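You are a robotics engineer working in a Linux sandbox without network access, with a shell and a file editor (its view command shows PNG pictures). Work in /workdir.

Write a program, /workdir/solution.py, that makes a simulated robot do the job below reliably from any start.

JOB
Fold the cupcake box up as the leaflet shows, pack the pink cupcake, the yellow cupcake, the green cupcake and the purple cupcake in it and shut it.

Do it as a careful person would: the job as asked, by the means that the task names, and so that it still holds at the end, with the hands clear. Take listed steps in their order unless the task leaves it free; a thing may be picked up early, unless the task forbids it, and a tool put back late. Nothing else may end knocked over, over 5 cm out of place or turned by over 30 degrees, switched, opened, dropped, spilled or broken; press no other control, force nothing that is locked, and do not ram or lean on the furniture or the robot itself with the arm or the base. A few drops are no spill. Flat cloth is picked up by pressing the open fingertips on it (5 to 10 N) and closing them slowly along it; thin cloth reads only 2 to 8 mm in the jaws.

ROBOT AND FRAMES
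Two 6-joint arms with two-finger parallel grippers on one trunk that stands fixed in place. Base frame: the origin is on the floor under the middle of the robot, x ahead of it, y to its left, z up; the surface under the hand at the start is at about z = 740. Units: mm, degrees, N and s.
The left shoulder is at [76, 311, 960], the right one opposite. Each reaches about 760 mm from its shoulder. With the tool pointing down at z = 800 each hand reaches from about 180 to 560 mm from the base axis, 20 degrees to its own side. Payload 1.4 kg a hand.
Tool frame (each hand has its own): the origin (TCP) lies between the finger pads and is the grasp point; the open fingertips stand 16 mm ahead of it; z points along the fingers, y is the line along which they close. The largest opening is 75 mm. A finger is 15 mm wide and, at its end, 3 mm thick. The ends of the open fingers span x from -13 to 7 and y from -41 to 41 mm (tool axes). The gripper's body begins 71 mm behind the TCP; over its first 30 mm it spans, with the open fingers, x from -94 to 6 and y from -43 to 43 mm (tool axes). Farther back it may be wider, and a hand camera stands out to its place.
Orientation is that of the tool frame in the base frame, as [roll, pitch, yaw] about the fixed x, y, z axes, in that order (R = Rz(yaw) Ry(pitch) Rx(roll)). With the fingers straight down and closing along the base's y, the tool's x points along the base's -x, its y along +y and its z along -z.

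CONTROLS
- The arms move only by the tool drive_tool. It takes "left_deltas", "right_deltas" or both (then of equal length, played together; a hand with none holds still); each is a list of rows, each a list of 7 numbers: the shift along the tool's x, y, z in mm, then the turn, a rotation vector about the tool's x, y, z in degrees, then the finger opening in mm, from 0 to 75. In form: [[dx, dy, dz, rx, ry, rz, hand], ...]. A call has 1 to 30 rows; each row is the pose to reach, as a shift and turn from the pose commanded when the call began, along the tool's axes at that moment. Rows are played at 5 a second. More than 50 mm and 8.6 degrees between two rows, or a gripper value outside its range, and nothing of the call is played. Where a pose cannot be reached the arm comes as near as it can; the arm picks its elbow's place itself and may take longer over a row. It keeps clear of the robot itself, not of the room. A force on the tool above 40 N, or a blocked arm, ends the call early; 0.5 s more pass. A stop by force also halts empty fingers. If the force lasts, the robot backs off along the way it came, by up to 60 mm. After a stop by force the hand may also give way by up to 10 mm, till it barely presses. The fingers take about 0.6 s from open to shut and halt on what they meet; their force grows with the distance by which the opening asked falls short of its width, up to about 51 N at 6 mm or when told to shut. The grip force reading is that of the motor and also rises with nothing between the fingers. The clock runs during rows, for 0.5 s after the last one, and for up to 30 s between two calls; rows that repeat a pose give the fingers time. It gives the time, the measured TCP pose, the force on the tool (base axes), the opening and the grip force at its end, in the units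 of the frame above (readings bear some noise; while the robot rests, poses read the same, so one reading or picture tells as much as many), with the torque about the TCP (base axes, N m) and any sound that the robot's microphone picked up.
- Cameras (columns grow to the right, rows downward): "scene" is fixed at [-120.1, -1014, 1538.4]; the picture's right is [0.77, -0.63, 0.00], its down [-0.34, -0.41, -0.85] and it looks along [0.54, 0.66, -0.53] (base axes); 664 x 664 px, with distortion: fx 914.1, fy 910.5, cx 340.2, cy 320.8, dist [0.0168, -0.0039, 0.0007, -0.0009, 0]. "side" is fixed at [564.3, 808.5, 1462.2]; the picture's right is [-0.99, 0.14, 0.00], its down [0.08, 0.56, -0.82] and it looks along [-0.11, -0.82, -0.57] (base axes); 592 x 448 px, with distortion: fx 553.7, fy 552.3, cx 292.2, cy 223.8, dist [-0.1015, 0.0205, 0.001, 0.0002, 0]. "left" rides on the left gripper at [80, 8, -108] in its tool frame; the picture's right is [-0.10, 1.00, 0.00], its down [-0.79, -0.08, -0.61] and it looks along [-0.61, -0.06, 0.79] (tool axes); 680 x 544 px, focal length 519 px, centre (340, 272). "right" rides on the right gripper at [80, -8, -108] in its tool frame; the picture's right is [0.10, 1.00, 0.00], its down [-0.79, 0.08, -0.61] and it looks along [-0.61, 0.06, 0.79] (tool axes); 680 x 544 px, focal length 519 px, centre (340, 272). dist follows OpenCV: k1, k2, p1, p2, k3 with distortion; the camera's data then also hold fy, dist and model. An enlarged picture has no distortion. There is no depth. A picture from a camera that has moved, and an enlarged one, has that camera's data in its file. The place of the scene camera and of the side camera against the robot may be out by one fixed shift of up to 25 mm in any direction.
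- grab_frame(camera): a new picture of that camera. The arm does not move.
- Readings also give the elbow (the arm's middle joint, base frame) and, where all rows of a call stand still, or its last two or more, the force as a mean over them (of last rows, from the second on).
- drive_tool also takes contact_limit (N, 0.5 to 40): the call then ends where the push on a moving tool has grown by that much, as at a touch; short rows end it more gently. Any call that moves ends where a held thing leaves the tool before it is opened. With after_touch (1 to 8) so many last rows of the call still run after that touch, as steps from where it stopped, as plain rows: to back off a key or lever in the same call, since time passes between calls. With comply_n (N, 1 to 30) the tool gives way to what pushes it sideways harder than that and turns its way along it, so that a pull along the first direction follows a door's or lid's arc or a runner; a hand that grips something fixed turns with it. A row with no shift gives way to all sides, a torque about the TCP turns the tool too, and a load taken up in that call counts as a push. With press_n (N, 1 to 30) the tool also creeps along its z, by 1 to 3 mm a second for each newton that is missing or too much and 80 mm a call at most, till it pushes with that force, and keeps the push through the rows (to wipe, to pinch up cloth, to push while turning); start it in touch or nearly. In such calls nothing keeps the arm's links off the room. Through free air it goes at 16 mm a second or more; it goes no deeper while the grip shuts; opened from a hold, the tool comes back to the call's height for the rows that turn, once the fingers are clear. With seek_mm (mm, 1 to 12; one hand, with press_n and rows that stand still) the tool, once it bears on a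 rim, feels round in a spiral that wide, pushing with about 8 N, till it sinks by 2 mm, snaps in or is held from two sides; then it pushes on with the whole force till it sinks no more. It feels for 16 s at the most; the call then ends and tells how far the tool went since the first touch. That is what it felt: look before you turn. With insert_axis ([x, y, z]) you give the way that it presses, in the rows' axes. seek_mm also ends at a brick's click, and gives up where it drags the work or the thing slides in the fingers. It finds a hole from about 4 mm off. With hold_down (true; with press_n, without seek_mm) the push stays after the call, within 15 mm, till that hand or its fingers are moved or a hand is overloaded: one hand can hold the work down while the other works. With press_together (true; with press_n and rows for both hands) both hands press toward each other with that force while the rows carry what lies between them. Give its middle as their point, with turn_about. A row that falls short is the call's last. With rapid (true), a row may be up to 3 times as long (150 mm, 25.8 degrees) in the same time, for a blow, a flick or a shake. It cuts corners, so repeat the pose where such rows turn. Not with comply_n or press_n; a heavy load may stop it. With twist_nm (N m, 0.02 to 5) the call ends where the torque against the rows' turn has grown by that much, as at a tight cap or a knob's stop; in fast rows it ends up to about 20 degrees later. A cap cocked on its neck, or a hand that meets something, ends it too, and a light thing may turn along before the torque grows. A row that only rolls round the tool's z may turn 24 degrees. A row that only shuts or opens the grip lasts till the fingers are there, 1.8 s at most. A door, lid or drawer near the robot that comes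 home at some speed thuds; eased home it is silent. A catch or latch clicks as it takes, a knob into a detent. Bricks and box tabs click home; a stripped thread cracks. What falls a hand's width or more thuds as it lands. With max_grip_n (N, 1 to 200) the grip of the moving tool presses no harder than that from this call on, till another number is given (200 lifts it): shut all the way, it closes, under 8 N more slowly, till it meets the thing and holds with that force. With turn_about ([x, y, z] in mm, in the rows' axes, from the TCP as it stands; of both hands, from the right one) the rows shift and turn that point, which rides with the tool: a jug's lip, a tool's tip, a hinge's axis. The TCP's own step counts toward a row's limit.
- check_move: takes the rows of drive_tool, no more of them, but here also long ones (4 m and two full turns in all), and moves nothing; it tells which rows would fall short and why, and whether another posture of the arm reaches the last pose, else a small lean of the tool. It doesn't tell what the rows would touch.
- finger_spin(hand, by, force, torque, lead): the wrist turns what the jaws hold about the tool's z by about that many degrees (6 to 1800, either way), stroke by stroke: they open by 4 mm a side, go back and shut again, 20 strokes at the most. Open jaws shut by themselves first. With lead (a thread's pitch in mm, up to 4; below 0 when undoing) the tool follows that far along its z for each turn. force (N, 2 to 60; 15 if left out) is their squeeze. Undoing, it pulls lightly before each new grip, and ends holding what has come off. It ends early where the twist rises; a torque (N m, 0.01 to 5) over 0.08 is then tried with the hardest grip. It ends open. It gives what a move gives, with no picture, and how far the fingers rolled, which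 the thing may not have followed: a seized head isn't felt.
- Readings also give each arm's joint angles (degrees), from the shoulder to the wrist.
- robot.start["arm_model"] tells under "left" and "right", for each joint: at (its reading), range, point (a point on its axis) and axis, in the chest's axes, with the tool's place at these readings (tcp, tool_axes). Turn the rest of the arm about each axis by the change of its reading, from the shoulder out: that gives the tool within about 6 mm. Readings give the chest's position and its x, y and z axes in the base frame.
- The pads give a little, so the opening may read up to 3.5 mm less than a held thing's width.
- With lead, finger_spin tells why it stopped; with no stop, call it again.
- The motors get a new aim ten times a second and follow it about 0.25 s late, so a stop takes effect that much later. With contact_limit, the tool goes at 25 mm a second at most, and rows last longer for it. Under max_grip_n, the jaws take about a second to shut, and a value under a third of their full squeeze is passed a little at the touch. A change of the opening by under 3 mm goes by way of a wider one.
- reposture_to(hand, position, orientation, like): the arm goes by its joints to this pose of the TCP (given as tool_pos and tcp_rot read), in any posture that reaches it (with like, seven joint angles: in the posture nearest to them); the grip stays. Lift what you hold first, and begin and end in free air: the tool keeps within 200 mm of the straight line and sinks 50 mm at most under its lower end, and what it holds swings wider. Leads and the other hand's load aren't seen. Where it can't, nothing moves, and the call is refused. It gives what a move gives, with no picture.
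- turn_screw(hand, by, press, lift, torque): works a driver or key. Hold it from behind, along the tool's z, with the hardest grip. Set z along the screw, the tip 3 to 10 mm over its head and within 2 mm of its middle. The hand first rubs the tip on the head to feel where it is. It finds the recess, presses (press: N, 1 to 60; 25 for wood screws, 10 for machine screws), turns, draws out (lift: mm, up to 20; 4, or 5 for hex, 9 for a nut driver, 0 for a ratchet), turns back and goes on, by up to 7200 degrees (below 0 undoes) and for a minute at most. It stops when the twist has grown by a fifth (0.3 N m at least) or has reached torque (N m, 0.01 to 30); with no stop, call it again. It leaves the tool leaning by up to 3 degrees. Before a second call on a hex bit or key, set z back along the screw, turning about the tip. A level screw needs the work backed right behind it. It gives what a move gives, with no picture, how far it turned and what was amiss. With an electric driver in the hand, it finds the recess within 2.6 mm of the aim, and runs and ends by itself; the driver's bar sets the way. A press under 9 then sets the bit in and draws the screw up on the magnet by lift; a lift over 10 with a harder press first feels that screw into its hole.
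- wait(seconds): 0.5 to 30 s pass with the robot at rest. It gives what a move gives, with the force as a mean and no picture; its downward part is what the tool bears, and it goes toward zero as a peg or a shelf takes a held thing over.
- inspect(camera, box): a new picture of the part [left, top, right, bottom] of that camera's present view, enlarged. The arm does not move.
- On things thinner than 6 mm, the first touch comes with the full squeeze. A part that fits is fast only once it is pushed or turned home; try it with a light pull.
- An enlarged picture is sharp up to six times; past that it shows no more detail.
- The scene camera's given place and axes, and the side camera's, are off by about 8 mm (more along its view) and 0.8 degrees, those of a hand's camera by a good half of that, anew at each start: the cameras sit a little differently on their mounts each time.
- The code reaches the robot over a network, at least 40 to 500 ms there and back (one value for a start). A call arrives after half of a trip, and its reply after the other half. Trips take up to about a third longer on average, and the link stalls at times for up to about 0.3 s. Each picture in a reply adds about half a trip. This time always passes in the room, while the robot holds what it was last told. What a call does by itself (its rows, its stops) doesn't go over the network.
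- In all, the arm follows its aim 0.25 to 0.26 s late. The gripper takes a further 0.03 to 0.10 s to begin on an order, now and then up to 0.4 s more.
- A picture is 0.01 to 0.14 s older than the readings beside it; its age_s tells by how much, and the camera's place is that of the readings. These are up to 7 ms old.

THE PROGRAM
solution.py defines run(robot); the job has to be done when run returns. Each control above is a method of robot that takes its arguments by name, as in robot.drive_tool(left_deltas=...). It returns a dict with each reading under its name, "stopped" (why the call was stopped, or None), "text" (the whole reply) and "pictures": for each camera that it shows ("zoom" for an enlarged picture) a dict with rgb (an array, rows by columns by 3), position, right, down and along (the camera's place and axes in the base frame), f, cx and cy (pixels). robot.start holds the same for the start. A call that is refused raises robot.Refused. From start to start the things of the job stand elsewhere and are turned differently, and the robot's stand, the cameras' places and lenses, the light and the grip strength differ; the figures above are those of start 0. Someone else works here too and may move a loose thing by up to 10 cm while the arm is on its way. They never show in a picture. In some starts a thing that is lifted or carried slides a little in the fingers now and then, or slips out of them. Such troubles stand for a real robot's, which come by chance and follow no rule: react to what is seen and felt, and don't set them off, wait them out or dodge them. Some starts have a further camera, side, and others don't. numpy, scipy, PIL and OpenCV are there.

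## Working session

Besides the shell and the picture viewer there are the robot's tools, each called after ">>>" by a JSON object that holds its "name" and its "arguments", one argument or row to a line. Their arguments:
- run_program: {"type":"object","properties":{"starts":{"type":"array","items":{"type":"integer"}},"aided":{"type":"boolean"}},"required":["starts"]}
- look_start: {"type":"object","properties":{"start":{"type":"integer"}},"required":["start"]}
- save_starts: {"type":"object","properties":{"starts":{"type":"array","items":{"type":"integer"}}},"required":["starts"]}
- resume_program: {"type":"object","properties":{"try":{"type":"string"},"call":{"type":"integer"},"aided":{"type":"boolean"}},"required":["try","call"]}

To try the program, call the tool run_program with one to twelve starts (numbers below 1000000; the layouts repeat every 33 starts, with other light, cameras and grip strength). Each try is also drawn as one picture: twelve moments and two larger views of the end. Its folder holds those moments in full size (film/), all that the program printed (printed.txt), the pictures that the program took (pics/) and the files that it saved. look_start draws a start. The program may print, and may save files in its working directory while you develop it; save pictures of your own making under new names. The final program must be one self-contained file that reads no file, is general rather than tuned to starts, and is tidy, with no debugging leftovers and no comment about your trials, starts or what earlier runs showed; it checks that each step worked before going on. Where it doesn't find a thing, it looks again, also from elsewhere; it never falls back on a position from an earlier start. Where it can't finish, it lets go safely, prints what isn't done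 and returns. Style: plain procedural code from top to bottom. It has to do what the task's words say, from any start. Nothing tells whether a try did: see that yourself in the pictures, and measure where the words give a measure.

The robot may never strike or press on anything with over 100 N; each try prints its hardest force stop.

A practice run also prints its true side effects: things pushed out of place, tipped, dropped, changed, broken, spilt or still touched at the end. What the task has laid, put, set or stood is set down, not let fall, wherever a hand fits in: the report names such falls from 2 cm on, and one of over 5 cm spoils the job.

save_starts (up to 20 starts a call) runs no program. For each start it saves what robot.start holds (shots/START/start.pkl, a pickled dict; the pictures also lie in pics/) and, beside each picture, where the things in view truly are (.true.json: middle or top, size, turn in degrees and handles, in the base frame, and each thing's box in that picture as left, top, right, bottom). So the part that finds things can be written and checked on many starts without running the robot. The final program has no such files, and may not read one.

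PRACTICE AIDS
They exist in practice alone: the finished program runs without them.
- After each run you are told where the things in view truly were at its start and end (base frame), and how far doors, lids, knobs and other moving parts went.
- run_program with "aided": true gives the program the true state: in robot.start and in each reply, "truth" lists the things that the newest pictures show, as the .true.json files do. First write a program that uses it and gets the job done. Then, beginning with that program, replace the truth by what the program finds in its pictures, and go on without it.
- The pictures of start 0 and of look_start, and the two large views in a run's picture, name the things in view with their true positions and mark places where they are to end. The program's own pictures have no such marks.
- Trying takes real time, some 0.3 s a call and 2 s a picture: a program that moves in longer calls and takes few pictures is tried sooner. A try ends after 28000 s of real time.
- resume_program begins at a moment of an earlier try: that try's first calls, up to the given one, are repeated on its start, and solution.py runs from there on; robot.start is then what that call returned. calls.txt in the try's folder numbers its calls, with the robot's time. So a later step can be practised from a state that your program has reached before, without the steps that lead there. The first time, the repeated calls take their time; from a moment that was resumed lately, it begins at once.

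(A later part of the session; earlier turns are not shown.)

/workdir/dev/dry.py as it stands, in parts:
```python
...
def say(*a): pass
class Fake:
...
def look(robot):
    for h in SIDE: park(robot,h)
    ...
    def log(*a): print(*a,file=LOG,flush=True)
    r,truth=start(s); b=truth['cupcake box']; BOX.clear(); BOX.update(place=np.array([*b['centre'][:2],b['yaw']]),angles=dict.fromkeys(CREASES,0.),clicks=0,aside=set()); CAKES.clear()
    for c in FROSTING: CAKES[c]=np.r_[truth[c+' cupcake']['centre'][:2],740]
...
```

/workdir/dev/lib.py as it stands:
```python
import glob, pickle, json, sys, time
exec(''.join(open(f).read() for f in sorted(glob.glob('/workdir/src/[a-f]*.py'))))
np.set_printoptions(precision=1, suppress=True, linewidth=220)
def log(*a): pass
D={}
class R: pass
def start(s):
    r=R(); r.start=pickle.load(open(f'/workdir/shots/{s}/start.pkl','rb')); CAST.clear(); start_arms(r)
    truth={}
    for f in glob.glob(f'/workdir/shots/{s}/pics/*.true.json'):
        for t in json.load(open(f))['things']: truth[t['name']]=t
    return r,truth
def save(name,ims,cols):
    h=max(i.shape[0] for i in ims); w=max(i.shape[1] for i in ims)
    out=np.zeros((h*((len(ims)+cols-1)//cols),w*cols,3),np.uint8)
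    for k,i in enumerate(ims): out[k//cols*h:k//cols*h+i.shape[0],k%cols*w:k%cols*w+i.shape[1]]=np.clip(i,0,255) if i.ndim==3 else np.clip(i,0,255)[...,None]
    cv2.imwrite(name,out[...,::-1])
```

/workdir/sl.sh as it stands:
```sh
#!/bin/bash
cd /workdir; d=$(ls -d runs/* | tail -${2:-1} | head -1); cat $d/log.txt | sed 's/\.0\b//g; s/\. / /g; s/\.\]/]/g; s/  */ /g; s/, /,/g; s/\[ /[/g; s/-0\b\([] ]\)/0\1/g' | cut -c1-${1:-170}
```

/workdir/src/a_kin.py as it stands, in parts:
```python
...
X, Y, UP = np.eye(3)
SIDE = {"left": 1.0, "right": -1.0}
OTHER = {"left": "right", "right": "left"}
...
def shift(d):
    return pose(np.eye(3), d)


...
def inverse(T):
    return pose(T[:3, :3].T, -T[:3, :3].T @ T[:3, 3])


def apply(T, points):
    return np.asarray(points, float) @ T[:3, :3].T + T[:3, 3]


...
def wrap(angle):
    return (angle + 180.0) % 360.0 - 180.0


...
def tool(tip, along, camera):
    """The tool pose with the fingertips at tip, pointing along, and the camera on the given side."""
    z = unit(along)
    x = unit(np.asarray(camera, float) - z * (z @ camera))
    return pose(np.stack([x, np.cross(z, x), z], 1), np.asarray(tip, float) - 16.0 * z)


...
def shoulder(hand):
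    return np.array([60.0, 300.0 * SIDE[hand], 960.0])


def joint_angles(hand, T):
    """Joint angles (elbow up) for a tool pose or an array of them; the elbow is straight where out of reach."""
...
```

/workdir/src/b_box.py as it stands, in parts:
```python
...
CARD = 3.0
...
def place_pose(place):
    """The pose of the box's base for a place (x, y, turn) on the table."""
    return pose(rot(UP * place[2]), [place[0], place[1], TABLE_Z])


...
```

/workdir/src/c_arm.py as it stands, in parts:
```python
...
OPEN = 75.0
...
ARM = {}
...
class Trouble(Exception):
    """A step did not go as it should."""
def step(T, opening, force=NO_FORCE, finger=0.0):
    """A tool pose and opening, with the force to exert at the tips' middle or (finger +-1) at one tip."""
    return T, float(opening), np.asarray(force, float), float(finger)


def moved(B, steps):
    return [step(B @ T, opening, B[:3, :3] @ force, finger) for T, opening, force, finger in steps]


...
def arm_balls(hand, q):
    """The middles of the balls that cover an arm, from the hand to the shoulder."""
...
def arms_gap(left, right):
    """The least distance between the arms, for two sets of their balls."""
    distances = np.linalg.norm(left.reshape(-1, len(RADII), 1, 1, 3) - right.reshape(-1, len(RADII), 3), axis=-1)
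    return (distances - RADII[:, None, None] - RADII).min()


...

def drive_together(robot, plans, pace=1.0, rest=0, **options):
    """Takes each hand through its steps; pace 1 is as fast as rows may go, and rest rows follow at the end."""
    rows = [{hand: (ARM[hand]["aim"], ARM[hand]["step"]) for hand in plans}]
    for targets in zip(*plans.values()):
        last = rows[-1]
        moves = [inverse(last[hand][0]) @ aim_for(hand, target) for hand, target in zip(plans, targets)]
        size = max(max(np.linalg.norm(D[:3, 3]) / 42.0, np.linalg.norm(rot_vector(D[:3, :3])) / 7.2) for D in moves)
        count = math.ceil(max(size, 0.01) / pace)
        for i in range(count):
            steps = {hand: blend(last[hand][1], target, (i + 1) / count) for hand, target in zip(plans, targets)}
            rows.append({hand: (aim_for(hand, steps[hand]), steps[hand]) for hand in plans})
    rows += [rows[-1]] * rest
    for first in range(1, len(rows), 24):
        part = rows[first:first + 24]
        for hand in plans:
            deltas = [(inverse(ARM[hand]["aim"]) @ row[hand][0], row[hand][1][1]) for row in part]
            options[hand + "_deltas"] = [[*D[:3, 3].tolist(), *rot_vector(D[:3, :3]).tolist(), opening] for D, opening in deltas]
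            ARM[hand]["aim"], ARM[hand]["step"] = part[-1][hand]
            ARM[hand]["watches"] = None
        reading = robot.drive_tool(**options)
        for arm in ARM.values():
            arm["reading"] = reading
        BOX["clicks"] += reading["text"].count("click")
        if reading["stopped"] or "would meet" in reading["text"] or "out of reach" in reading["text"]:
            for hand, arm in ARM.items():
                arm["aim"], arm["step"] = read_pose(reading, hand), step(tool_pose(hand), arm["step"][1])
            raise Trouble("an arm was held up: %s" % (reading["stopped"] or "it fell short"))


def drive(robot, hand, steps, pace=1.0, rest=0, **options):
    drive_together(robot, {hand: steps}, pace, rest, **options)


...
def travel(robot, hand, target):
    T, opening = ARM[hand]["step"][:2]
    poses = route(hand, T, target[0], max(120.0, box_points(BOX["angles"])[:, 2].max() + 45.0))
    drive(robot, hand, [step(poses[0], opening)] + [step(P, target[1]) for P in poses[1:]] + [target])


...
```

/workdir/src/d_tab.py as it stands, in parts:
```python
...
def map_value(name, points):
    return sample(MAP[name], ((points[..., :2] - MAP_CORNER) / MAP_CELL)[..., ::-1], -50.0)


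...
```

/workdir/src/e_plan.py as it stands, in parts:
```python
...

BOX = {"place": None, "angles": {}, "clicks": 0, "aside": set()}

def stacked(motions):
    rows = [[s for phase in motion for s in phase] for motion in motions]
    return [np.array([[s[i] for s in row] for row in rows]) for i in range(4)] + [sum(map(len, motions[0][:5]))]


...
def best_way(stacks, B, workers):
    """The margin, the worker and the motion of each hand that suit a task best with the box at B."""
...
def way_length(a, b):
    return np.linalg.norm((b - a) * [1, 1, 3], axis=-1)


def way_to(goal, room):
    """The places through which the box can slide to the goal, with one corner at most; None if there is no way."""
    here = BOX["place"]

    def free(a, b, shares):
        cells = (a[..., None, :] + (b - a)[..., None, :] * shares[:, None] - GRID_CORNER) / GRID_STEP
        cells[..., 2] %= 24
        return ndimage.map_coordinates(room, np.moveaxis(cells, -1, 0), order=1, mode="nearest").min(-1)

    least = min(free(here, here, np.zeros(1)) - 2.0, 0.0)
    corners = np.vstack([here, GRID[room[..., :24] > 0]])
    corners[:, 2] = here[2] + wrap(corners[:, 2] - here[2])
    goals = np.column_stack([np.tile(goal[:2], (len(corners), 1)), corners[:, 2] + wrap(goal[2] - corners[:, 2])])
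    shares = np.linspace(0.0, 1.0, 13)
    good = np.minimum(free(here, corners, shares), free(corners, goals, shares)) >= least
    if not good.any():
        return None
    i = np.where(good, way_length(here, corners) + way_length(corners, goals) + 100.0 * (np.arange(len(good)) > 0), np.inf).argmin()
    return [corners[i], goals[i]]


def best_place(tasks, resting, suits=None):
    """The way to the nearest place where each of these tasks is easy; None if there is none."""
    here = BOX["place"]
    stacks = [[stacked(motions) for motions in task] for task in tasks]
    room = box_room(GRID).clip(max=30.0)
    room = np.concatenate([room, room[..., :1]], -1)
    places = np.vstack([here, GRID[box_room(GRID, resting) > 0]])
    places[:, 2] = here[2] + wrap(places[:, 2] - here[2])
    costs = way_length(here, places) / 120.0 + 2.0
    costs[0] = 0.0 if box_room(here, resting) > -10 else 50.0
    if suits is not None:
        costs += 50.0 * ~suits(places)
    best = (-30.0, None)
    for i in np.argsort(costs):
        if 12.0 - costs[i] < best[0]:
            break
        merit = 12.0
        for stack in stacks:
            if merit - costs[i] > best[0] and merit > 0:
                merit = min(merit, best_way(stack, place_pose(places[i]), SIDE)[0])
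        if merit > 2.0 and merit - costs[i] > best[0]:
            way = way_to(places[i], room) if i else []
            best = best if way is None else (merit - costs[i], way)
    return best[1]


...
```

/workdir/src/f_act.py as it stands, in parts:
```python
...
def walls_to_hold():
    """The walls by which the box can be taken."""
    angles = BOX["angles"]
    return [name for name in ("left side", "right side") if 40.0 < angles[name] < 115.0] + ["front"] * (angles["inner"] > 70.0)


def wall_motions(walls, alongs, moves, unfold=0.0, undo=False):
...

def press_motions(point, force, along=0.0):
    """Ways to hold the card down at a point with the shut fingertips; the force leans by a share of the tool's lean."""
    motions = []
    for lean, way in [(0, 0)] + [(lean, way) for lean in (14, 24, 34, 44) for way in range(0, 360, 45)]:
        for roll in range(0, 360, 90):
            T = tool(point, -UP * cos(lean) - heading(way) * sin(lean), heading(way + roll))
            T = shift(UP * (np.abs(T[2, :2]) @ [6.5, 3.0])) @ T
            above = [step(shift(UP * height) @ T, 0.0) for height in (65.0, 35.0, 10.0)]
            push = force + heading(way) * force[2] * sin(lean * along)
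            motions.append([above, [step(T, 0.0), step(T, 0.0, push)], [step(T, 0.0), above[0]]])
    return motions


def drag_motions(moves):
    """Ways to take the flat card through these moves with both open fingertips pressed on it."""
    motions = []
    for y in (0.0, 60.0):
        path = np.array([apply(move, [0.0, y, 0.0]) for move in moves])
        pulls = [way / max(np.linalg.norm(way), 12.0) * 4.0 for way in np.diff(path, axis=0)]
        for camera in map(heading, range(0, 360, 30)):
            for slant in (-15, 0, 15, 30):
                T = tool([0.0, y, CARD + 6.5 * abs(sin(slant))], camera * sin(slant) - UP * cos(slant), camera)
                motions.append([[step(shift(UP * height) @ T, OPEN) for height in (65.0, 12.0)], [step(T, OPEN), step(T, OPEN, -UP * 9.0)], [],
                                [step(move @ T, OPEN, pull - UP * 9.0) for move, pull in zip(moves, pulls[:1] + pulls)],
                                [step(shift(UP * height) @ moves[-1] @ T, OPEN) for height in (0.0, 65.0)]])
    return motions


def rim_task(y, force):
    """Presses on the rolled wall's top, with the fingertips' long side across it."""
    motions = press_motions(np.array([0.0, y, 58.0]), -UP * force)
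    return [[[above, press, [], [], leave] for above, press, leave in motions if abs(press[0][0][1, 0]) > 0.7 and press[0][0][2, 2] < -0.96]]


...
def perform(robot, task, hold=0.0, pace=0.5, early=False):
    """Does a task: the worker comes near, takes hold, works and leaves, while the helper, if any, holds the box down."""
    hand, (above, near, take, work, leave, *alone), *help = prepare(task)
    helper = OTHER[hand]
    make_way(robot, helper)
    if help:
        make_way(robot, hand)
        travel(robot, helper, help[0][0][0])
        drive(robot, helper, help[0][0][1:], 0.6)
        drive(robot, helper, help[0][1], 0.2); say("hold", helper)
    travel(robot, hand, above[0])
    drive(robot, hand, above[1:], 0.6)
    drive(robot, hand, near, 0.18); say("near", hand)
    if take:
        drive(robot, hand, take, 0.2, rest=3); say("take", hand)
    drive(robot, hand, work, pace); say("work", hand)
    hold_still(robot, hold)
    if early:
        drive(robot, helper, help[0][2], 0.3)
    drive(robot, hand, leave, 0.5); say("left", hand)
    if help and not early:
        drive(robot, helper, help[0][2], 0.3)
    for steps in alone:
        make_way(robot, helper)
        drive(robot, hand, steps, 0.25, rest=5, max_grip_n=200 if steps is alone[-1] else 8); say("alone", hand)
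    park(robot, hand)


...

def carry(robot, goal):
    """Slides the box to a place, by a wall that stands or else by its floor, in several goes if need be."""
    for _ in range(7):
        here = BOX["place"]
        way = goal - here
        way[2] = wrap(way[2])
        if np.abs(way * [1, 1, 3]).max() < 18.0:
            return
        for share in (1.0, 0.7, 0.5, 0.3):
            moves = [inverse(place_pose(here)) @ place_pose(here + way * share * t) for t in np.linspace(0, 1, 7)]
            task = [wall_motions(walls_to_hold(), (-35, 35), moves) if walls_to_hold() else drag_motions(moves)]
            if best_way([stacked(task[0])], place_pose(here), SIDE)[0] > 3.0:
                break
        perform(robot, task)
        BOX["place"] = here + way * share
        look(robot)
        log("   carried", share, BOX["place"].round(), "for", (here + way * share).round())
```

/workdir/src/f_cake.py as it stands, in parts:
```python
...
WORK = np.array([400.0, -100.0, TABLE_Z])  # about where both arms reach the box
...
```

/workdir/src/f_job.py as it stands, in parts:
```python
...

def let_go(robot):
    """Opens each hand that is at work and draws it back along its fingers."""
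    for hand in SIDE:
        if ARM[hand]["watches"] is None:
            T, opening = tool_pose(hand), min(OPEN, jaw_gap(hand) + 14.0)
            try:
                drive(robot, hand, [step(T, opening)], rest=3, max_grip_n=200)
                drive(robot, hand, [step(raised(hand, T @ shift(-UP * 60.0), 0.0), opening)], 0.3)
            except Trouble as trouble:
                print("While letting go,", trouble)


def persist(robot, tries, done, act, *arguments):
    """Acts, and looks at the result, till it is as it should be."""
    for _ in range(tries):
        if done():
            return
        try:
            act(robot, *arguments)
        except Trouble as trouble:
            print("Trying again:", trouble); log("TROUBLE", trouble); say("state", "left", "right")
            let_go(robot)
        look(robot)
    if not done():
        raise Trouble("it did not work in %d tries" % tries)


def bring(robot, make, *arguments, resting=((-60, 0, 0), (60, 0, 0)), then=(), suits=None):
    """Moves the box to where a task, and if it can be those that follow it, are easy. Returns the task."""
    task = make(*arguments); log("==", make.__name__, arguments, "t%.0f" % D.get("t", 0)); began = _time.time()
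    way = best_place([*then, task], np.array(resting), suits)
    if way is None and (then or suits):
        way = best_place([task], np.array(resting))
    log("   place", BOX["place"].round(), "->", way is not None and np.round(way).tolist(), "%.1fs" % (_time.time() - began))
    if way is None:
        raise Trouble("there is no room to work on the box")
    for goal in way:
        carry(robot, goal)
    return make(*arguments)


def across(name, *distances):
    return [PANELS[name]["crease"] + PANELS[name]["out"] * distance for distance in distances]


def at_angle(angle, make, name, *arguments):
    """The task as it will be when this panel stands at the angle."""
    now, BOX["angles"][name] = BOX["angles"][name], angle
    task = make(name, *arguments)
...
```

```bash
cd /workdir; ./sl.sh 170 3
```

```text
blank [472 -176 -164] 0.90
sightings [6,6]
side True
scene True
place [469.8 -170.1 -163.6] true [473 -168 -163] {'pi': [-2,3],'ye': [-4,3],'gr': [-3,4],'pu': [-4,1]}
left [0.4 0.9 -0.3 1.3 2.5 0.1] [11.8 2.3 -1.6]
right [-0.1 0.1 1.2 -0.1 0.9 -1 ] [11.6 3.1 1.5]
MARK 0 call 37 t72 {'drive_tool': (17,31),'grab_frame': (18,17),'inspect': (2,3)} cpu 13
aside pink [509.3 173.5 740 ] [580 300 740]
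 transfer pink [509.3 173.5 740 ] [580 300 740] left 24 margin 12
 seen None
 transfer pink [440.7 230.5 740 ] [580 300 740] left 24 margin 12
 seen [436.5 232.6 740 ]
at t104 l [-85 -395 13] e [-1 1 3] F [0 0 0] w75 box(473,-168,741,-163 t0) pi(442,232,761 t0) ye(498,83,761 t0) gr(591,31,761 t0) pu(621,151,761 t0) 
grip t109 l [-84 -395 10] e [-1 0 1] F [0 -1 0] w42 
over t111 l [-81 -398 22] e [2 -2 -4] F [0 0 1] w42 pi(439,231,772 t1) 
over t115 l [-240 -421 27] e [0 -1 1] F [-1 0 0] w42 pi(585,296,777 t0) 
down t118 l [-237 -421 11] e [3 -1 1] F [0 0 -2] w42 pi(583,296,762 t1) 
look t129 
aside purple [617.2 148.6 740 ] [500 300 740]
 transfer purple [617.2 148.6 740 ] [500 300 740] left 35 margin 12
 seen [615.2 153.6 740 ]
at t139 l [-233 -266 15] e [-1 1 5] F [0 1 0] w75 
grip t144 l [-233 -266 13] e [-1 0 3] F [0 0 1] w42 
over t145 l [-228 -269 17] e [5 -3 -10] F [-1 0 1] w42 pu(614,150,765 t2) 
over t153 l [-165 -440 28] e [0 3 2] F [0 0 0] w42 pu(504,292,777 t1) 
down t156 l [-163 -443 12] e [2 0 2] F [-1 -1 -3] w42 pu(502,295,762 t0) 
look t164 
aside yellow [493 83.9 740 ] [360 300 740]
 transfer yellow [493 83.9 740 ] [360 300 740] left 0 margin 12
 seen [492.5 83.2 740 ]
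at t178 l [-94 -234 14] e [-2 0 4] F [0 -1 0] w75 
grip t183 l [-92 -236 9] e [-1 -1 -1] F [1 -1 0] w41 
over t184 l [-90 -237 21] e [1 -3 -6] F [0 0 0] w41 ye(495,83,774 t1) 
over t188 l [-23 -482 25] e [2 0 -1] F [1 -1 0] w41 ye(363,295,777 t0) 
down t191 l [-25 -482 9] e [-1 0 -1] F [1 0 1] w41 ye(365,296,762 t0) 
look t200 
aside green [586.9 31.2 740 ] [580 220 740]
 transfer green [586.9 31.2 740 ] [580 220 740] left 35 margin 12
 seen [586 34 740]
at t210 l [-173 -159 14] e [-2 1 4] F [1 1 1] w75 
grip t215 l [-172 -159 13] e [-2 1 3] F [0 1 0] w42 
over t216 l [-169 -162 20] e [1 -2 -7] F [0 -1 1] w42 gr(587,33,769 t1) 
over t221 l [-217 -343 21] e [2 0 -6] F [1 0 0] w42 gr(581,214,769 t1) 
down t224 l [-215 -344 12] e [4 -1 2] F [-1 -1 -3] w42 gr(579,216,762 t0) 
look t233 
MARK 1 call 108 t233 {'drive_tool': (63,110),'grab_frame': (35,32),'inspect': (10,10)} cpu 18
== lever_task ('left side',) t233
 place [470 -170 -164] -> [[470,-170,-164],[360,-120,-120]] 0.4s
 way right [89] margin 16
near t246 r [0 61 2] e [0 1 -1] F [0 0 -9] w75 
work t250 r [11 38 4] e [-1 0 1] F [3 -5 -10] w75 box(404,-111,741,-147 t0) 
left t252 r [14 38 64] e [3 0 -4] F [0 -1 -1] w75 box(404,-111,742,-147 t0) 
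look t260 
 carried 1 [401 -112 -148] for [360 -120 -120]
 way right [84] margin 16
near t274 r [0 60 4] e [0 0 0] F [0 0 -9] w75 box(404,-111,741,-147 t0) 
work t277 r [3 38 5] e [-8 0 1] F [5 -1 -7] w75 box(403,-111,741,-147 t0) 
left t279 r [13 38 66] e [2 0 -4] F [-1 0 0] w75 box(403,-111,742,-147 t0) 
look t284 
 carried 1 [400 -112 -148] for [360 -120 -120]
 way right [84] margin 16
near t298 r [1 60 4] e [1 0 -1] F [-1 0 -9] w75 box(403,-111,741,-147 t0) 
work t301 r [4 39 5] e [-7 1 0] F [3 -1 -8] w75 
left t303 r [10 39 66] e [1 1 -4] F [1 0 0] w75 box(402,-112,742,-147 t0) 
look t308 
 carried 1 [399 -113 -148] for [360 -120 -120]
 way right [84] margin 16
near t322 r [0 59 4] e [0 -1 0] F [1 -1 -8] w75 box(402,-112,741,-147 t0) 
work t325 r [3 39 5] e [-6 1 0] F [3 -2 -8] w75 
left t327 r [11 38 66] e [2 0 -4] F [-3 0 1] w75 
look t332 
 carried 1 [399 -113 -148] for [360 -120 -120]
 way right [84] margin 16
near t346 r [0 61 4] e [0 1 0] F [-1 0 -9] w75 
work t349 r [3 40 5] e [-6 2 0] F [2 -1 -9] w75 
left t351 r [10 40 66] e [2 2 -4] F [-2 0 0] w75 box(401,-112,742,-147 t0) 
look t356 
 carried 1 [398 -113 -148] for [360 -120 -120]
 way right [84] margin 16
near t370 r [1 61 4] e [1 1 -1] F [-2 0 -9] w75 box(401,-112,741,-147 t0) 
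work t373 r [4 39 5] e [-4 1 0] F [2 -1 -8] w75 
left t375 r [11 41 66] e [3 3 -4] F [2 1 1] w75 box(401,-112,742,-147 t0) 
look t380 
 carried 1 [398 -113 -148] for [360 -120 -120]
 way right [84] margin 16
near t394 r [1 60 4] e [1 0 0] F [0 0 -8] w75 box(401,-112,741,-147 t0) 
work t397 r [4 40 5] e [-4 1 0] F [4 -3 -8] w75 box(400,-112,741,-146 t0) 
left t399 r [10 41 66] e [3 2 -4] F [-1 0 1] w75 box(399,-112,742,-146 t0) 
look t404 
 carried 1 [396 -113 -147] for [360 -120 -120]
 way right [1,47] margin 13
hold t419 l [-112 -3 -1] e [3 -3 -5] F [3 2 -17] w0 box(399,-112,741,-146 t0) 
near t432 r [133 5 1] e [0 5 -2] F [-11 2 -4] w0 
work t436 r [94 5 143] e [3 5 -7] F [-7 1 -3] w0 box(415,-101,793,-146 t42) rs=7 B=14 ls=41 
left t442 r [151 2 93] e [2 1 -4] F [1 -1 1] w0 box(400,-111,757,-146 t11) rs=1 B=2 ls=11 
look t460 box(400,-112,741,-147 t0) B=0 ls=15 
== fold_task ('left side',104) t460
 place [397 -113 -148] -> [[397,-113,-148],[360,-40,-135]] 0.2s
 way right [37] margin 16
near t474 r [0 1 3] e [0 1 0] F [0 -1 -9] w75 
work t476 r [-3 -22 4] e [0 -1 1] F [-1 -3 -5] w75 box(372,-57,741,-144 t0) 
left t478 r [-1 -20 65] e [2 1 -3] F [1 0 0] w75 
look t489 
 carried 1 [370 -58 -145] for [360 -40 -135]
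 way right [37] margin 16
near t503 r [-1 1 4] e [-1 1 1] F [1 0 -9] w75 
work t505 r [-2 -4 4] e [0 12 1] F [-2 -4 -8] w75 box(371,-53,741,-142 t0) 
left t507 r [1 -12 65] e [1 3 -3] F [2 0 1] w75 box(371,-51,741,-142 t0) 
look t515 
 carried 1 [369 -52 -143] for [360 -40 -135]
 way right [37] margin 16
near t529 r [0 1 3] e [0 1 0] F [0 0 -9] w75 
work t531 r [-1 -4 4] e [0 11 1] F [-1 -2 -8] w75 
left t533 r [2 -12 65] e [3 2 -3] F [0 1 0] w75 box(370,-50,741,-141 t0) 
look t541 
 carried 1 [368 -51 -142] for [360 -40 -135]
 way right [37] margin 16
near t555 r [0 1 4] e [0 1 1] F [2 -1 -11] w75 
work t557 r [0 -3 4] e [0 10 1] F [0 -2 -6] w75 box(370,-49,741,-141 t0) 
left t559 r [1 -7 64] e [2 4 -4] F [-1 0 0] w75 box(369,-48,741,-141 t0) 
look t567 
 carried 1 [367 -49 -142] for [360 -40 -135]
 way right [37] margin 16
near t581 r [1 2 4] e [1 2 1] F [0 -1 -9] w75 
work t583 r [0 0 4] e [0 11 1] F [-1 -2 -6] w75 
left t585 r [2 -10 64] e [2 1 -4] F [1 -1 1] w75 box(368,-47,741,-141 t0) 
look t594 
 carried 1 [366 -48 -142] for [360 -40 -135]
 way right [37] margin 16
near t607 r [0 2 3] e [0 2 0] F [2 1 -8] w75 
work t609 r [-1 1 4] e [-1 11 1] F [-2 -3 -10] w75 
left t611 r [1 -9 65] e [1 1 -3] F [1 -1 0] w75 
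look t619 
 carried 1 [366 -48 -142] for [360 -40 -135]
 way right [37] margin 16
near t633 r [2 2 3] e [2 2 0] F [0 0 -9] w75 
work t635 r [1 2 4] e [1 11 1] F [-4 -3 -9] w75 box(368,-46,741,-140 t0) 
left t637 r [3 -7 64] e [2 2 -4] F [0 0 0] w75 box(368,-45,741,-140 t0) 
look t645 
 carried 1 [366 -46 -141] for [360 -40 -135]
 way left [6] margin -6
TROUBLE the box is out of reach
state t645 l [-143 -301 324] e [1 -1 1] F [0 0 0] w75 r [216 145 332] e [0 0 1] F [1 0 -1] w75 
look t645 
== fold_task ('left side',104) t645
 place [366 -46 -141] -> [[366,-46,-141],[360,-40,-135]] 0.2s
 way left [6] margin -6
TROUBLE the box is out of reach
state t645 l [-143 -301 324] e [1 -1 1] F [0 0 0] w75 r [216 145 332] e [0 0 1] F [1 0 -1] w75 
look t645 
== fold_task ('left side',104) t645
 place [366 -46 -141] -> [[366,-46,-141],[360,-40,-135]] 0.2s
 way left [6] margin -6
TROUBLE the box is out of reach
state t645 l [-143 -301 324] e [1 -1 1] F [0 0 0] w75 r [216 145 332] e [0 0 1] F [1 0 -1] w75 
look t645 
== fold_task ('left side',104) t645
 place [366 -46 -141] -> [[366,-46,-141],[360,-40,-135]] 0.2s
 way left [6] margin -6
TROUBLE the box is out of reach
state t645 l [-143 -301 324] e [1 -1 1] F [0 0 0] w75 r [216 145 332] e [0 0 1] F [1 0 -1] w75 
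look t645 
== fold_task ('left side',104) t645
 place [366 -46 -141] -> [[366,-46,-141],[360,-40,-135]] 0.1s
 way left [6] margin -6
TROUBLE the box is out of reach
state t645 l [-143 -301 324] e [1 -1 1] F [0 0 0] w75 r [216 145 332] e [0 0 1] F [1 0 -1] w75 
look t645 
== fold_task ('left side',104) t645
 place [366 -46 -141] -> [[366,-46,-141],[360,-40,-135]] 0.2s
 way left [6] margin -6
TROUBLE the box is out of reach
state t645 l [-143 -301 324] e [1 -1 1] F [0 0 0] w75 r [216 145 332] e [0 0 1] F [1 0 -1] w75 
look t645 
FAILED fold the sides up it did not work in 7 tries
end t645 l [-143 -301 324] e [1 -1 1] F [0 0 0] w75 r [216 145 332] e [0 0 1] F [1 0 -1] w75 
MARK end call 316 t645 {'drive_tool': (186,451),'grab_frame': (77,70),'inspect': (52,52),'wait': (1,3)} cpu 26
```

```bash
cd /workdir; ./sl.sh 170 2 | tail -8; echo; ./sl.sh 170 1 | grep -v "^near\|^left t\|^look\|^at \|^over\|^grip\|way " | head -40; ls -la --time-style=full-iso runs/072_start*/log.txt runs/072_start*/solution.py
```

```text
blank [328 -200 -56] 0.72
 ODD ['left hand out of reach,approached as far as the arm can: row 9 (row 9: the arm would meet the other arm; short by 5 mm and 1 degrees)']
FAILED find the box and the cupcakes an arm was held up: it fell short
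end t18 l [-95 -8 190] e [0 0 0] F [1 -1 1] w75 r [34 -132 335] e [0 0 0] F [1 0 -1] w75 box(340,-202,741,-57 t0) pi(680,144,761 t0) ye(366,39,761 t0) gr(558,85,761 t0) p
MARK end call 9 t18 {'drive_tool': (4,8),'grab_frame': (5,5)} cpu 3

blank [532 -216 168] 0.83
sightings [6,6]
scene True
side True
place [521.5 -221.7 165.9] true [532 -214 167] {'pi': [-1,0],'ye': [-1,-2],'gr': [-2,-3],'pu': [-2,0]}
left [1 0.3 -0.3 0.2 0.7 3.3] [-7.3 5.6 2.7]
right [-1.3 0.6 0.9 3.3 -1 5.1] [19.2 -9.8 -3 ]
MARK 0 call 39 t75 {'drive_tool': (19,32),'grab_frame': (18,18),'inspect': (2,2)} cpu 14
aside yellow [637.6 232.2 740 ] [560 340 740]
 transfer yellow [637.6 232.2 740 ] [560 340 740] left 35 margin 12
 seen [628.9 238.2 740 ]
down t106 l [100 -553 10] e [4 2 -1] F [-1 0 -2] w41 ye(565,342,762 t0) 
aside pink [481.5 110.3 740 ] [480 340 740]
 transfer pink [481.5 110.3 740 ] [480 340 740] left 0 margin 12
 seen [475.3 110.3 740 ]
down t144 l [180 -534 10] e [0 1 0] F [0 0 -2] w41 pi(486,341,762 t0) 
aside green [617.7 72.8 740 ] [580 260 740]
 transfer green [617.7 72.8 740 ] [580 260 740] left 35 margin 12
 seen [611.4 80 740 ]
down t176 l [61 -480 11] e [3 1 1] F [0 0 -2] w42 gr(586,263,761 t0) 
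aside purple [455.7 26.8 740 ] [500 260 740]
 transfer purple [455.7 26.8 740 ] [500 260 740] left 0 margin 12
 seen [450.1 24.3 740 ]
down t214 l [142 -461 11] e [1 1 1] F [0 0 -2] w42 pu(508,262,761 t0) 
MARK 1 call 103 t223 {'drive_tool': (63,105),'grab_frame': (30,27),'inspect': (10,9)} cpu 18
== lever_task ('right side',) t223
 place [522 -222 166] -> [[522,-222,166],[520,-240,105]] 0.8s
work t238 r [-2 35 3] e [0 17 -1] F [2 -2 -8] w75 box(533,-214,741,167 t0) 
 carried 1 [523 -220 166] for [520 -240 105]
work t257 r [-2 33 3] e [1 14 -2] F [2 -2 -7] w75 box(533,-213,741,167 t0) 
 carried 1 [523 -219 166] for [520 -240 105]
work t277 r [-1 30 3] e [2 10 -2] F [1 0 -8] w75 box(533,-212,741,166 t0) 
 carried 1 [524 -219 165] for [520 -240 105]
work t296 r [-1 31 3] e [1 11 -2] F [2 -1 -8] w75 box(534,-212,741,166 t0) 
 carried 1 [524 -219 165] for [520 -240 105]
work t315 r [-2 34 3] e [0 13 -2] F [1 0 -8] w75 box(534,-212,741,165 t0) 
 carried 1 [524 -218 164] for [520 -240 105]
work t334 r [0 30 3] e [1 10 -2] F [2 0 -9] w75 box(535,-212,741,165 t0) 
 carried 1 [525 -219 164] for [520 -240 105]
work t354 r [-4 35 4] e [-3 14 -1] F [2 -2 -9] w75 
-rw-r--r-- 1 agent agent 10317 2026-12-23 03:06:50.765616447 +0000 runs/072_start0/log.txt
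-rw-r--r-- 1 agent agent 91720 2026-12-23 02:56:48.174699373 +0000 runs/072_start0/solution.py
-rw-r--r-- 1 agent agent   536 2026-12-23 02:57:05.704002204 +0000 runs/072_start16/log.txt
-rw-r--r-- 1 agent agent 91720 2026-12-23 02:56:49.000805289 +0000 runs/072_start16/solution.py
-rw-r--r-- 1 agent agent 21568 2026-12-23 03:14:03.471956497 +0000 runs/072_start4/log.txt
-rw-r--r-- 1 agent agent 91720 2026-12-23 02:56:50.364128299 +0000 runs/072_start4/solution.py
```

```bash
cd /workdir; python - <<'E'
s=open('src/f_act.py').read()
a=s.index('def drag_motions'); b=s.index('def rim_task')
s=s[:a]+'''def drag_motions(moves, points):
    """Ways to slide the flat card through these moves with the shut fingertips pressed on it at one of the points."""
    motions = []
    for point in np.column_stack([points, np.full(len(points), CARD)]):
        path = np.array([apply(move, point) for move in moves])
        pulls = np.gradient(path, axis=0) * 4.0 * (len(path) - 1) / max(np.linalg.norm(np.diff(path, axis=0), axis=1).sum(), 10.0)
        if map_value("table", apply(place_pose(BOX["place"]), path)).min() > 12.0:
            for above, press, leave in press_motions(point, -UP * 7.0, leans=(16, 32)):
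                work = [step(shift(spot - point) @ press[0][0], 0.0, pull - UP * 7.0) for spot, pull in zip(path, pulls)]
                motions.append([above, press, [], work, moved(shift(path[-1] - point), leave)])
    return motions


'''+s[b:]
s=s.replace("def press_motions(point, force, along=0.0):","def press_motions(point, force, along=0.0, leans=(14, 24, 34, 44)):").replace("for lean in (14, 24, 34, 44) for way","for lean in leans for way")
s=s.replace("motions.append([above, [step(T, 0.0), step(T, 0.0, push)], [step(T, 0.0), above[0]]])","motions.append([above, [step(T, 0.0), step(T, 0.0, push)], [], [], [step(T, 0.0), above[0]]])")
s=s.replace("for above, press, leave in press_motions(point, -UP * 7.0","for above, press, _, _, leave in press_motions(point, -UP * 7.0")
s=s.replace("return [[[above, press, [], [], leave] for above, press, leave in motions if abs(press[0][0][1, 0]) > 0.7 and press[0][0][2, 2] < -0.96]]","return [[motion for motion in motions if abs(motion[1][0][0][1, 0]) > 0.7 and motion[1][0][0][2, 2] < -0.96]]")
s=s.replace("drive(robot, helper, help[0][2], 0.3)","drive(robot, helper, help[0][4], 0.3)")
s=s.replace('''    drive(robot, hand, work, pace); say("work", hand)
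''','''    drive_together(robot, {hand: work, helper: help[0][3]} if help and help[0][3] else {hand: work}, pace); say("work", hand, *[helper] * len(help))
''')
a=s.index('def carry(')
s=s[:a]+'''def carry_tasks(way):
    """Tasks that take the box some of this way, the best first: by a wall that stands, or else by pressing on the card."""
    here = BOX["place"]
    for share in (1.0, 0.7, 0.5, 0.3):
        for part in [way * share] + [way * share * [1, 1, 0]] * (not walls_to_hold() and np.linalg.norm(way[:2]) > 25.0):
            moves = [inverse(place_pose(here)) @ place_pose(here + part * t) for t in np.linspace(0, 1, 7)]
            if walls_to_hold():
                yield part, [wall_motions(walls_to_hold(), (-35, 35), moves)]
            elif abs(part[2]) < 3.0:
                yield part, [drag_motions(moves, [(0, 30)])]
            else:
                yield part, [drag_motions(moves, [(50, -110), (-50, -110), (0, -165)]), drag_motions(moves, [(50, 110), (-50, 110), (0, 200), (0, 275)])]


def carry(robot, goal, tolerance):
    """Slides the box to a place, in several goes if need be."""
    for _ in range(5):
        way = goal - BOX["place"]
        way[2] = wrap(way[2])
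        if way_length(way, 0.0) < tolerance:
            return
        for part, task in carry_tasks(way):
            if all(task) and best_way([stacked(motions) for motions in task], place_pose(BOX["place"]), SIDE)[0] > 2.0:
                break
        else:
            raise Trouble("the box cannot be moved that way")
        perform(robot, task, pace=0.5 if walls_to_hold() else 0.35)
        BOX["place"] = BOX["place"] + part; wanted = BOX["place"]
        look(robot); log("   carried", len(task), BOX["place"].round(), "for", wanted.round())
        tolerance += 30.0
'''
open('src/f_act.py','w').write(s)

s=open('src/f_job.py').read()
a=s.index('def bring'); b=s.index('def across')
s=s[:a]+'''def bring(robot, make, *arguments, resting=((-60, 0, 0), (60, 0, 0)), then=(), suits=None):
    """Moves the box to where a task, and if it can be those that follow it, are easy. Returns the task."""
    log("==", make.__name__, arguments, "t%.0f" % D.get("t", 0))
    for _ in range(4):
        task = make(*arguments); began = _time.time()
        way = best_place([*then, task], np.array(resting), suits)
        if way is None and (then or suits):
            way = best_place([task], np.array(resting))
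        log("   place", BOX["place"].round(), "->", way is not None and np.round(way).tolist(), "%.1fs" % (_time.time() - began))
        if way is None:
            raise Trouble("there is no room to work on the box")
        BOX["goal"] = way[-1] if way else BOX["place"]
        for goal in way:
            carry(robot, goal, 5.0)
        task = make(*arguments)
        if not way or best_way([stacked(motions) for motions in task], place_pose(BOX["place"]), SIDE)[0] > 2.0:
            return task
    raise Trouble("the box does not go where it should")


'''+s[b:]
s=s.replace('''    for _ in range(tries):
        if done():''','''    BOX["shunned"] = []
    for _ in range(tries):
        if done():''').replace('''            let_go(robot)
        look''','''            BOX["shunned"].append(BOX["goal"])
            let_go(robot)
        look''')
open('src/f_job.py','w').write(s)

s=open('src/e_plan.py').read()
s=s.replace('"aside": set()}','"aside": set(), "goal": np.zeros(3), "shunned": []}')
s=s.replace('''    if suits is not None:
''','''    for place in BOX["shunned"]:
        costs += 12.0 * (way_length(np.column_stack([places[:, :2], place[2] + wrap(places[:, 2] - place[2])]), place) < 70.0)
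    if not walls_to_hold():
        costs[1:] += np.maximum(np.linalg.norm(places[1:, :2] - WORK[:2], axis=1) - 80.0, 0.0) / 15.0
    if suits is not None:
''')
s=s.replace("return [corners[i], goals[i]]","return [corners[i], goals[i]][i == 0:]".replace("i == 0","int(i == 0)"))
open('src/e_plan.py','w').write(s)

s=open('src/c_arm.py').read()
s=s.replace('''    rows += [rows[-1]] * rest
''','''    rows += [rows[-1]] * rest
    for hand in plans:
        stay_clear(robot, OTHER[hand], np.array([row[hand][0] for row in rows]))
''')
s=s.replace('''def drive_together(''','''def stay_clear(robot, hand, others):
    """Swings a hand that only watches further out, if it is in the way of these poses of the other."""
    if ARM[hand]["watches"] is not None:
        balls = arm_balls(hand, joint_angles(hand, ARM[hand]["aim"]))
        if arms_gap(balls, arm_balls(OTHER[hand], joint_angles(OTHER[hand], others))) < 50.0:
            spot = np.array([140.0, 540.0 * SIDE[hand], 1000.0])
            travel(robot, hand, step(tool(spot, -UP, shoulder(hand) - spot), OPEN))
            ARM[hand]["watches"] = spot


def drive_together(''')
open('src/c_arm.py','w').write(s)
s=open('dev/dry.py').read()
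s=s.replace("aside=set())","aside=set(),goal=np.zeros(3),shunned=[])")
open('dev/dry.py','w').write(s)
E
cat > dry.sh <<'E'
#!/bin/bash
cd /workdir; export OMP_NUM_THREADS=1 OPENBLAS_NUM_THREADS=1
(python dev/dry.py "[$1]" & python dev/dry.py "[$2]"; wait) | grep -v Trying | sort -n
for s in $(echo $1,$2 | tr ',' ' '); do echo "--$s carries $(grep -c carried dev/dry/$s.txt) $(grep -h 'TROUBLE\|FAILED\|!!' dev/dry/$s.txt | tr -s ' ' | tr '\n' ';' | cut -c1-300)"; done
E
chmod +x dry.sh; timeout 575 ./dry.sh 0,1,4,6,11 16,5,13,18,17
```

```text
--0 carries 0 
--1 carries 21 
--4 carries 23 
--6 carries 25 
--11 carries  
--16 carries 0  !! joint -4 left travel; !! joint -1 left ;
--5 carries 22  !! joint -5 left ; !! joint -5 left ; !! joint -4 left ; !! joint -12 left ; !! joint -12 left ;TROUBLE the purple cupcake is out of reach;TROUBLE the purple cupcake is out of reach;TROUBLE the purple cupcake is out of reach;TROUBLE the purple cupcake is out of reach;FAILED it did not work in 4 tri
--13 carries  
--18 carries 23  !! joint -5 left ; !! joint -6 left ; !! joint -4 left ; !! joint -6 left ; !! joint -6 left ;TROUBLE the purple cupcake is out of reach;TROUBLE the purple cupcake is out of reach;TROUBLE the purple cupcake is out of reach;TROUBLE the purple cupcake is out of reach;FAILED it did not work in 4 tries
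--17 carries  Traceback (most recent call last):
  File "/workdir/dev/dry.py", line 42, in <module>
    for last,f in STAGES[1:]: f(robot); log('STAGE',last,'t%.0f'%robot.t)
                              ~^^^^^^^
  File "<string>", line 1741, in fold_sides
  File "<string>", line 1672, in stand_up
  File "<string>", line 1608, in persist
  File "<string>", line 1660, in raise_flap
  File "<string>", line 1631, in bring
  File "<string>", line 1345, in carry
  File "<string>", line 1328, in carry_tasks
TypeError: can't multiply sequence by non-int of type 'numpy.bool'
Traceback (most recent call last):
  File "/workdir/dev/dry.py", line 42, in <module>
    for last,f in STAGES[1:]: f(robot); log('STAGE',last,'t%.0f'%robot.t)
                              ~^^^^^^^
  File "<string>", line 1741, in fold_sides
  File "<string>", line 1672, in stand_up
  File "<string>", line 1608, in persist
  File "<string>", line 1660, in raise_flap
  File "<string>", line 1631, in bring
  File "<string>", line 1345, in carry
  File "<string>", line 1328, in carry_tasks
TypeError: can't multiply sequence by non-int of type 'numpy.bool'
grep: dev/dry/11.txt: No such file or directory
grep: dev/dry/11.txt: No such file or directory
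grep: dev/dry/13.txt: No such file or directory
grep: dev/dry/13.txt: No such file or directory
grep: dev/dry/17.txt: No such file or directory
grep: dev/dry/17.txt: No such file or directory
```

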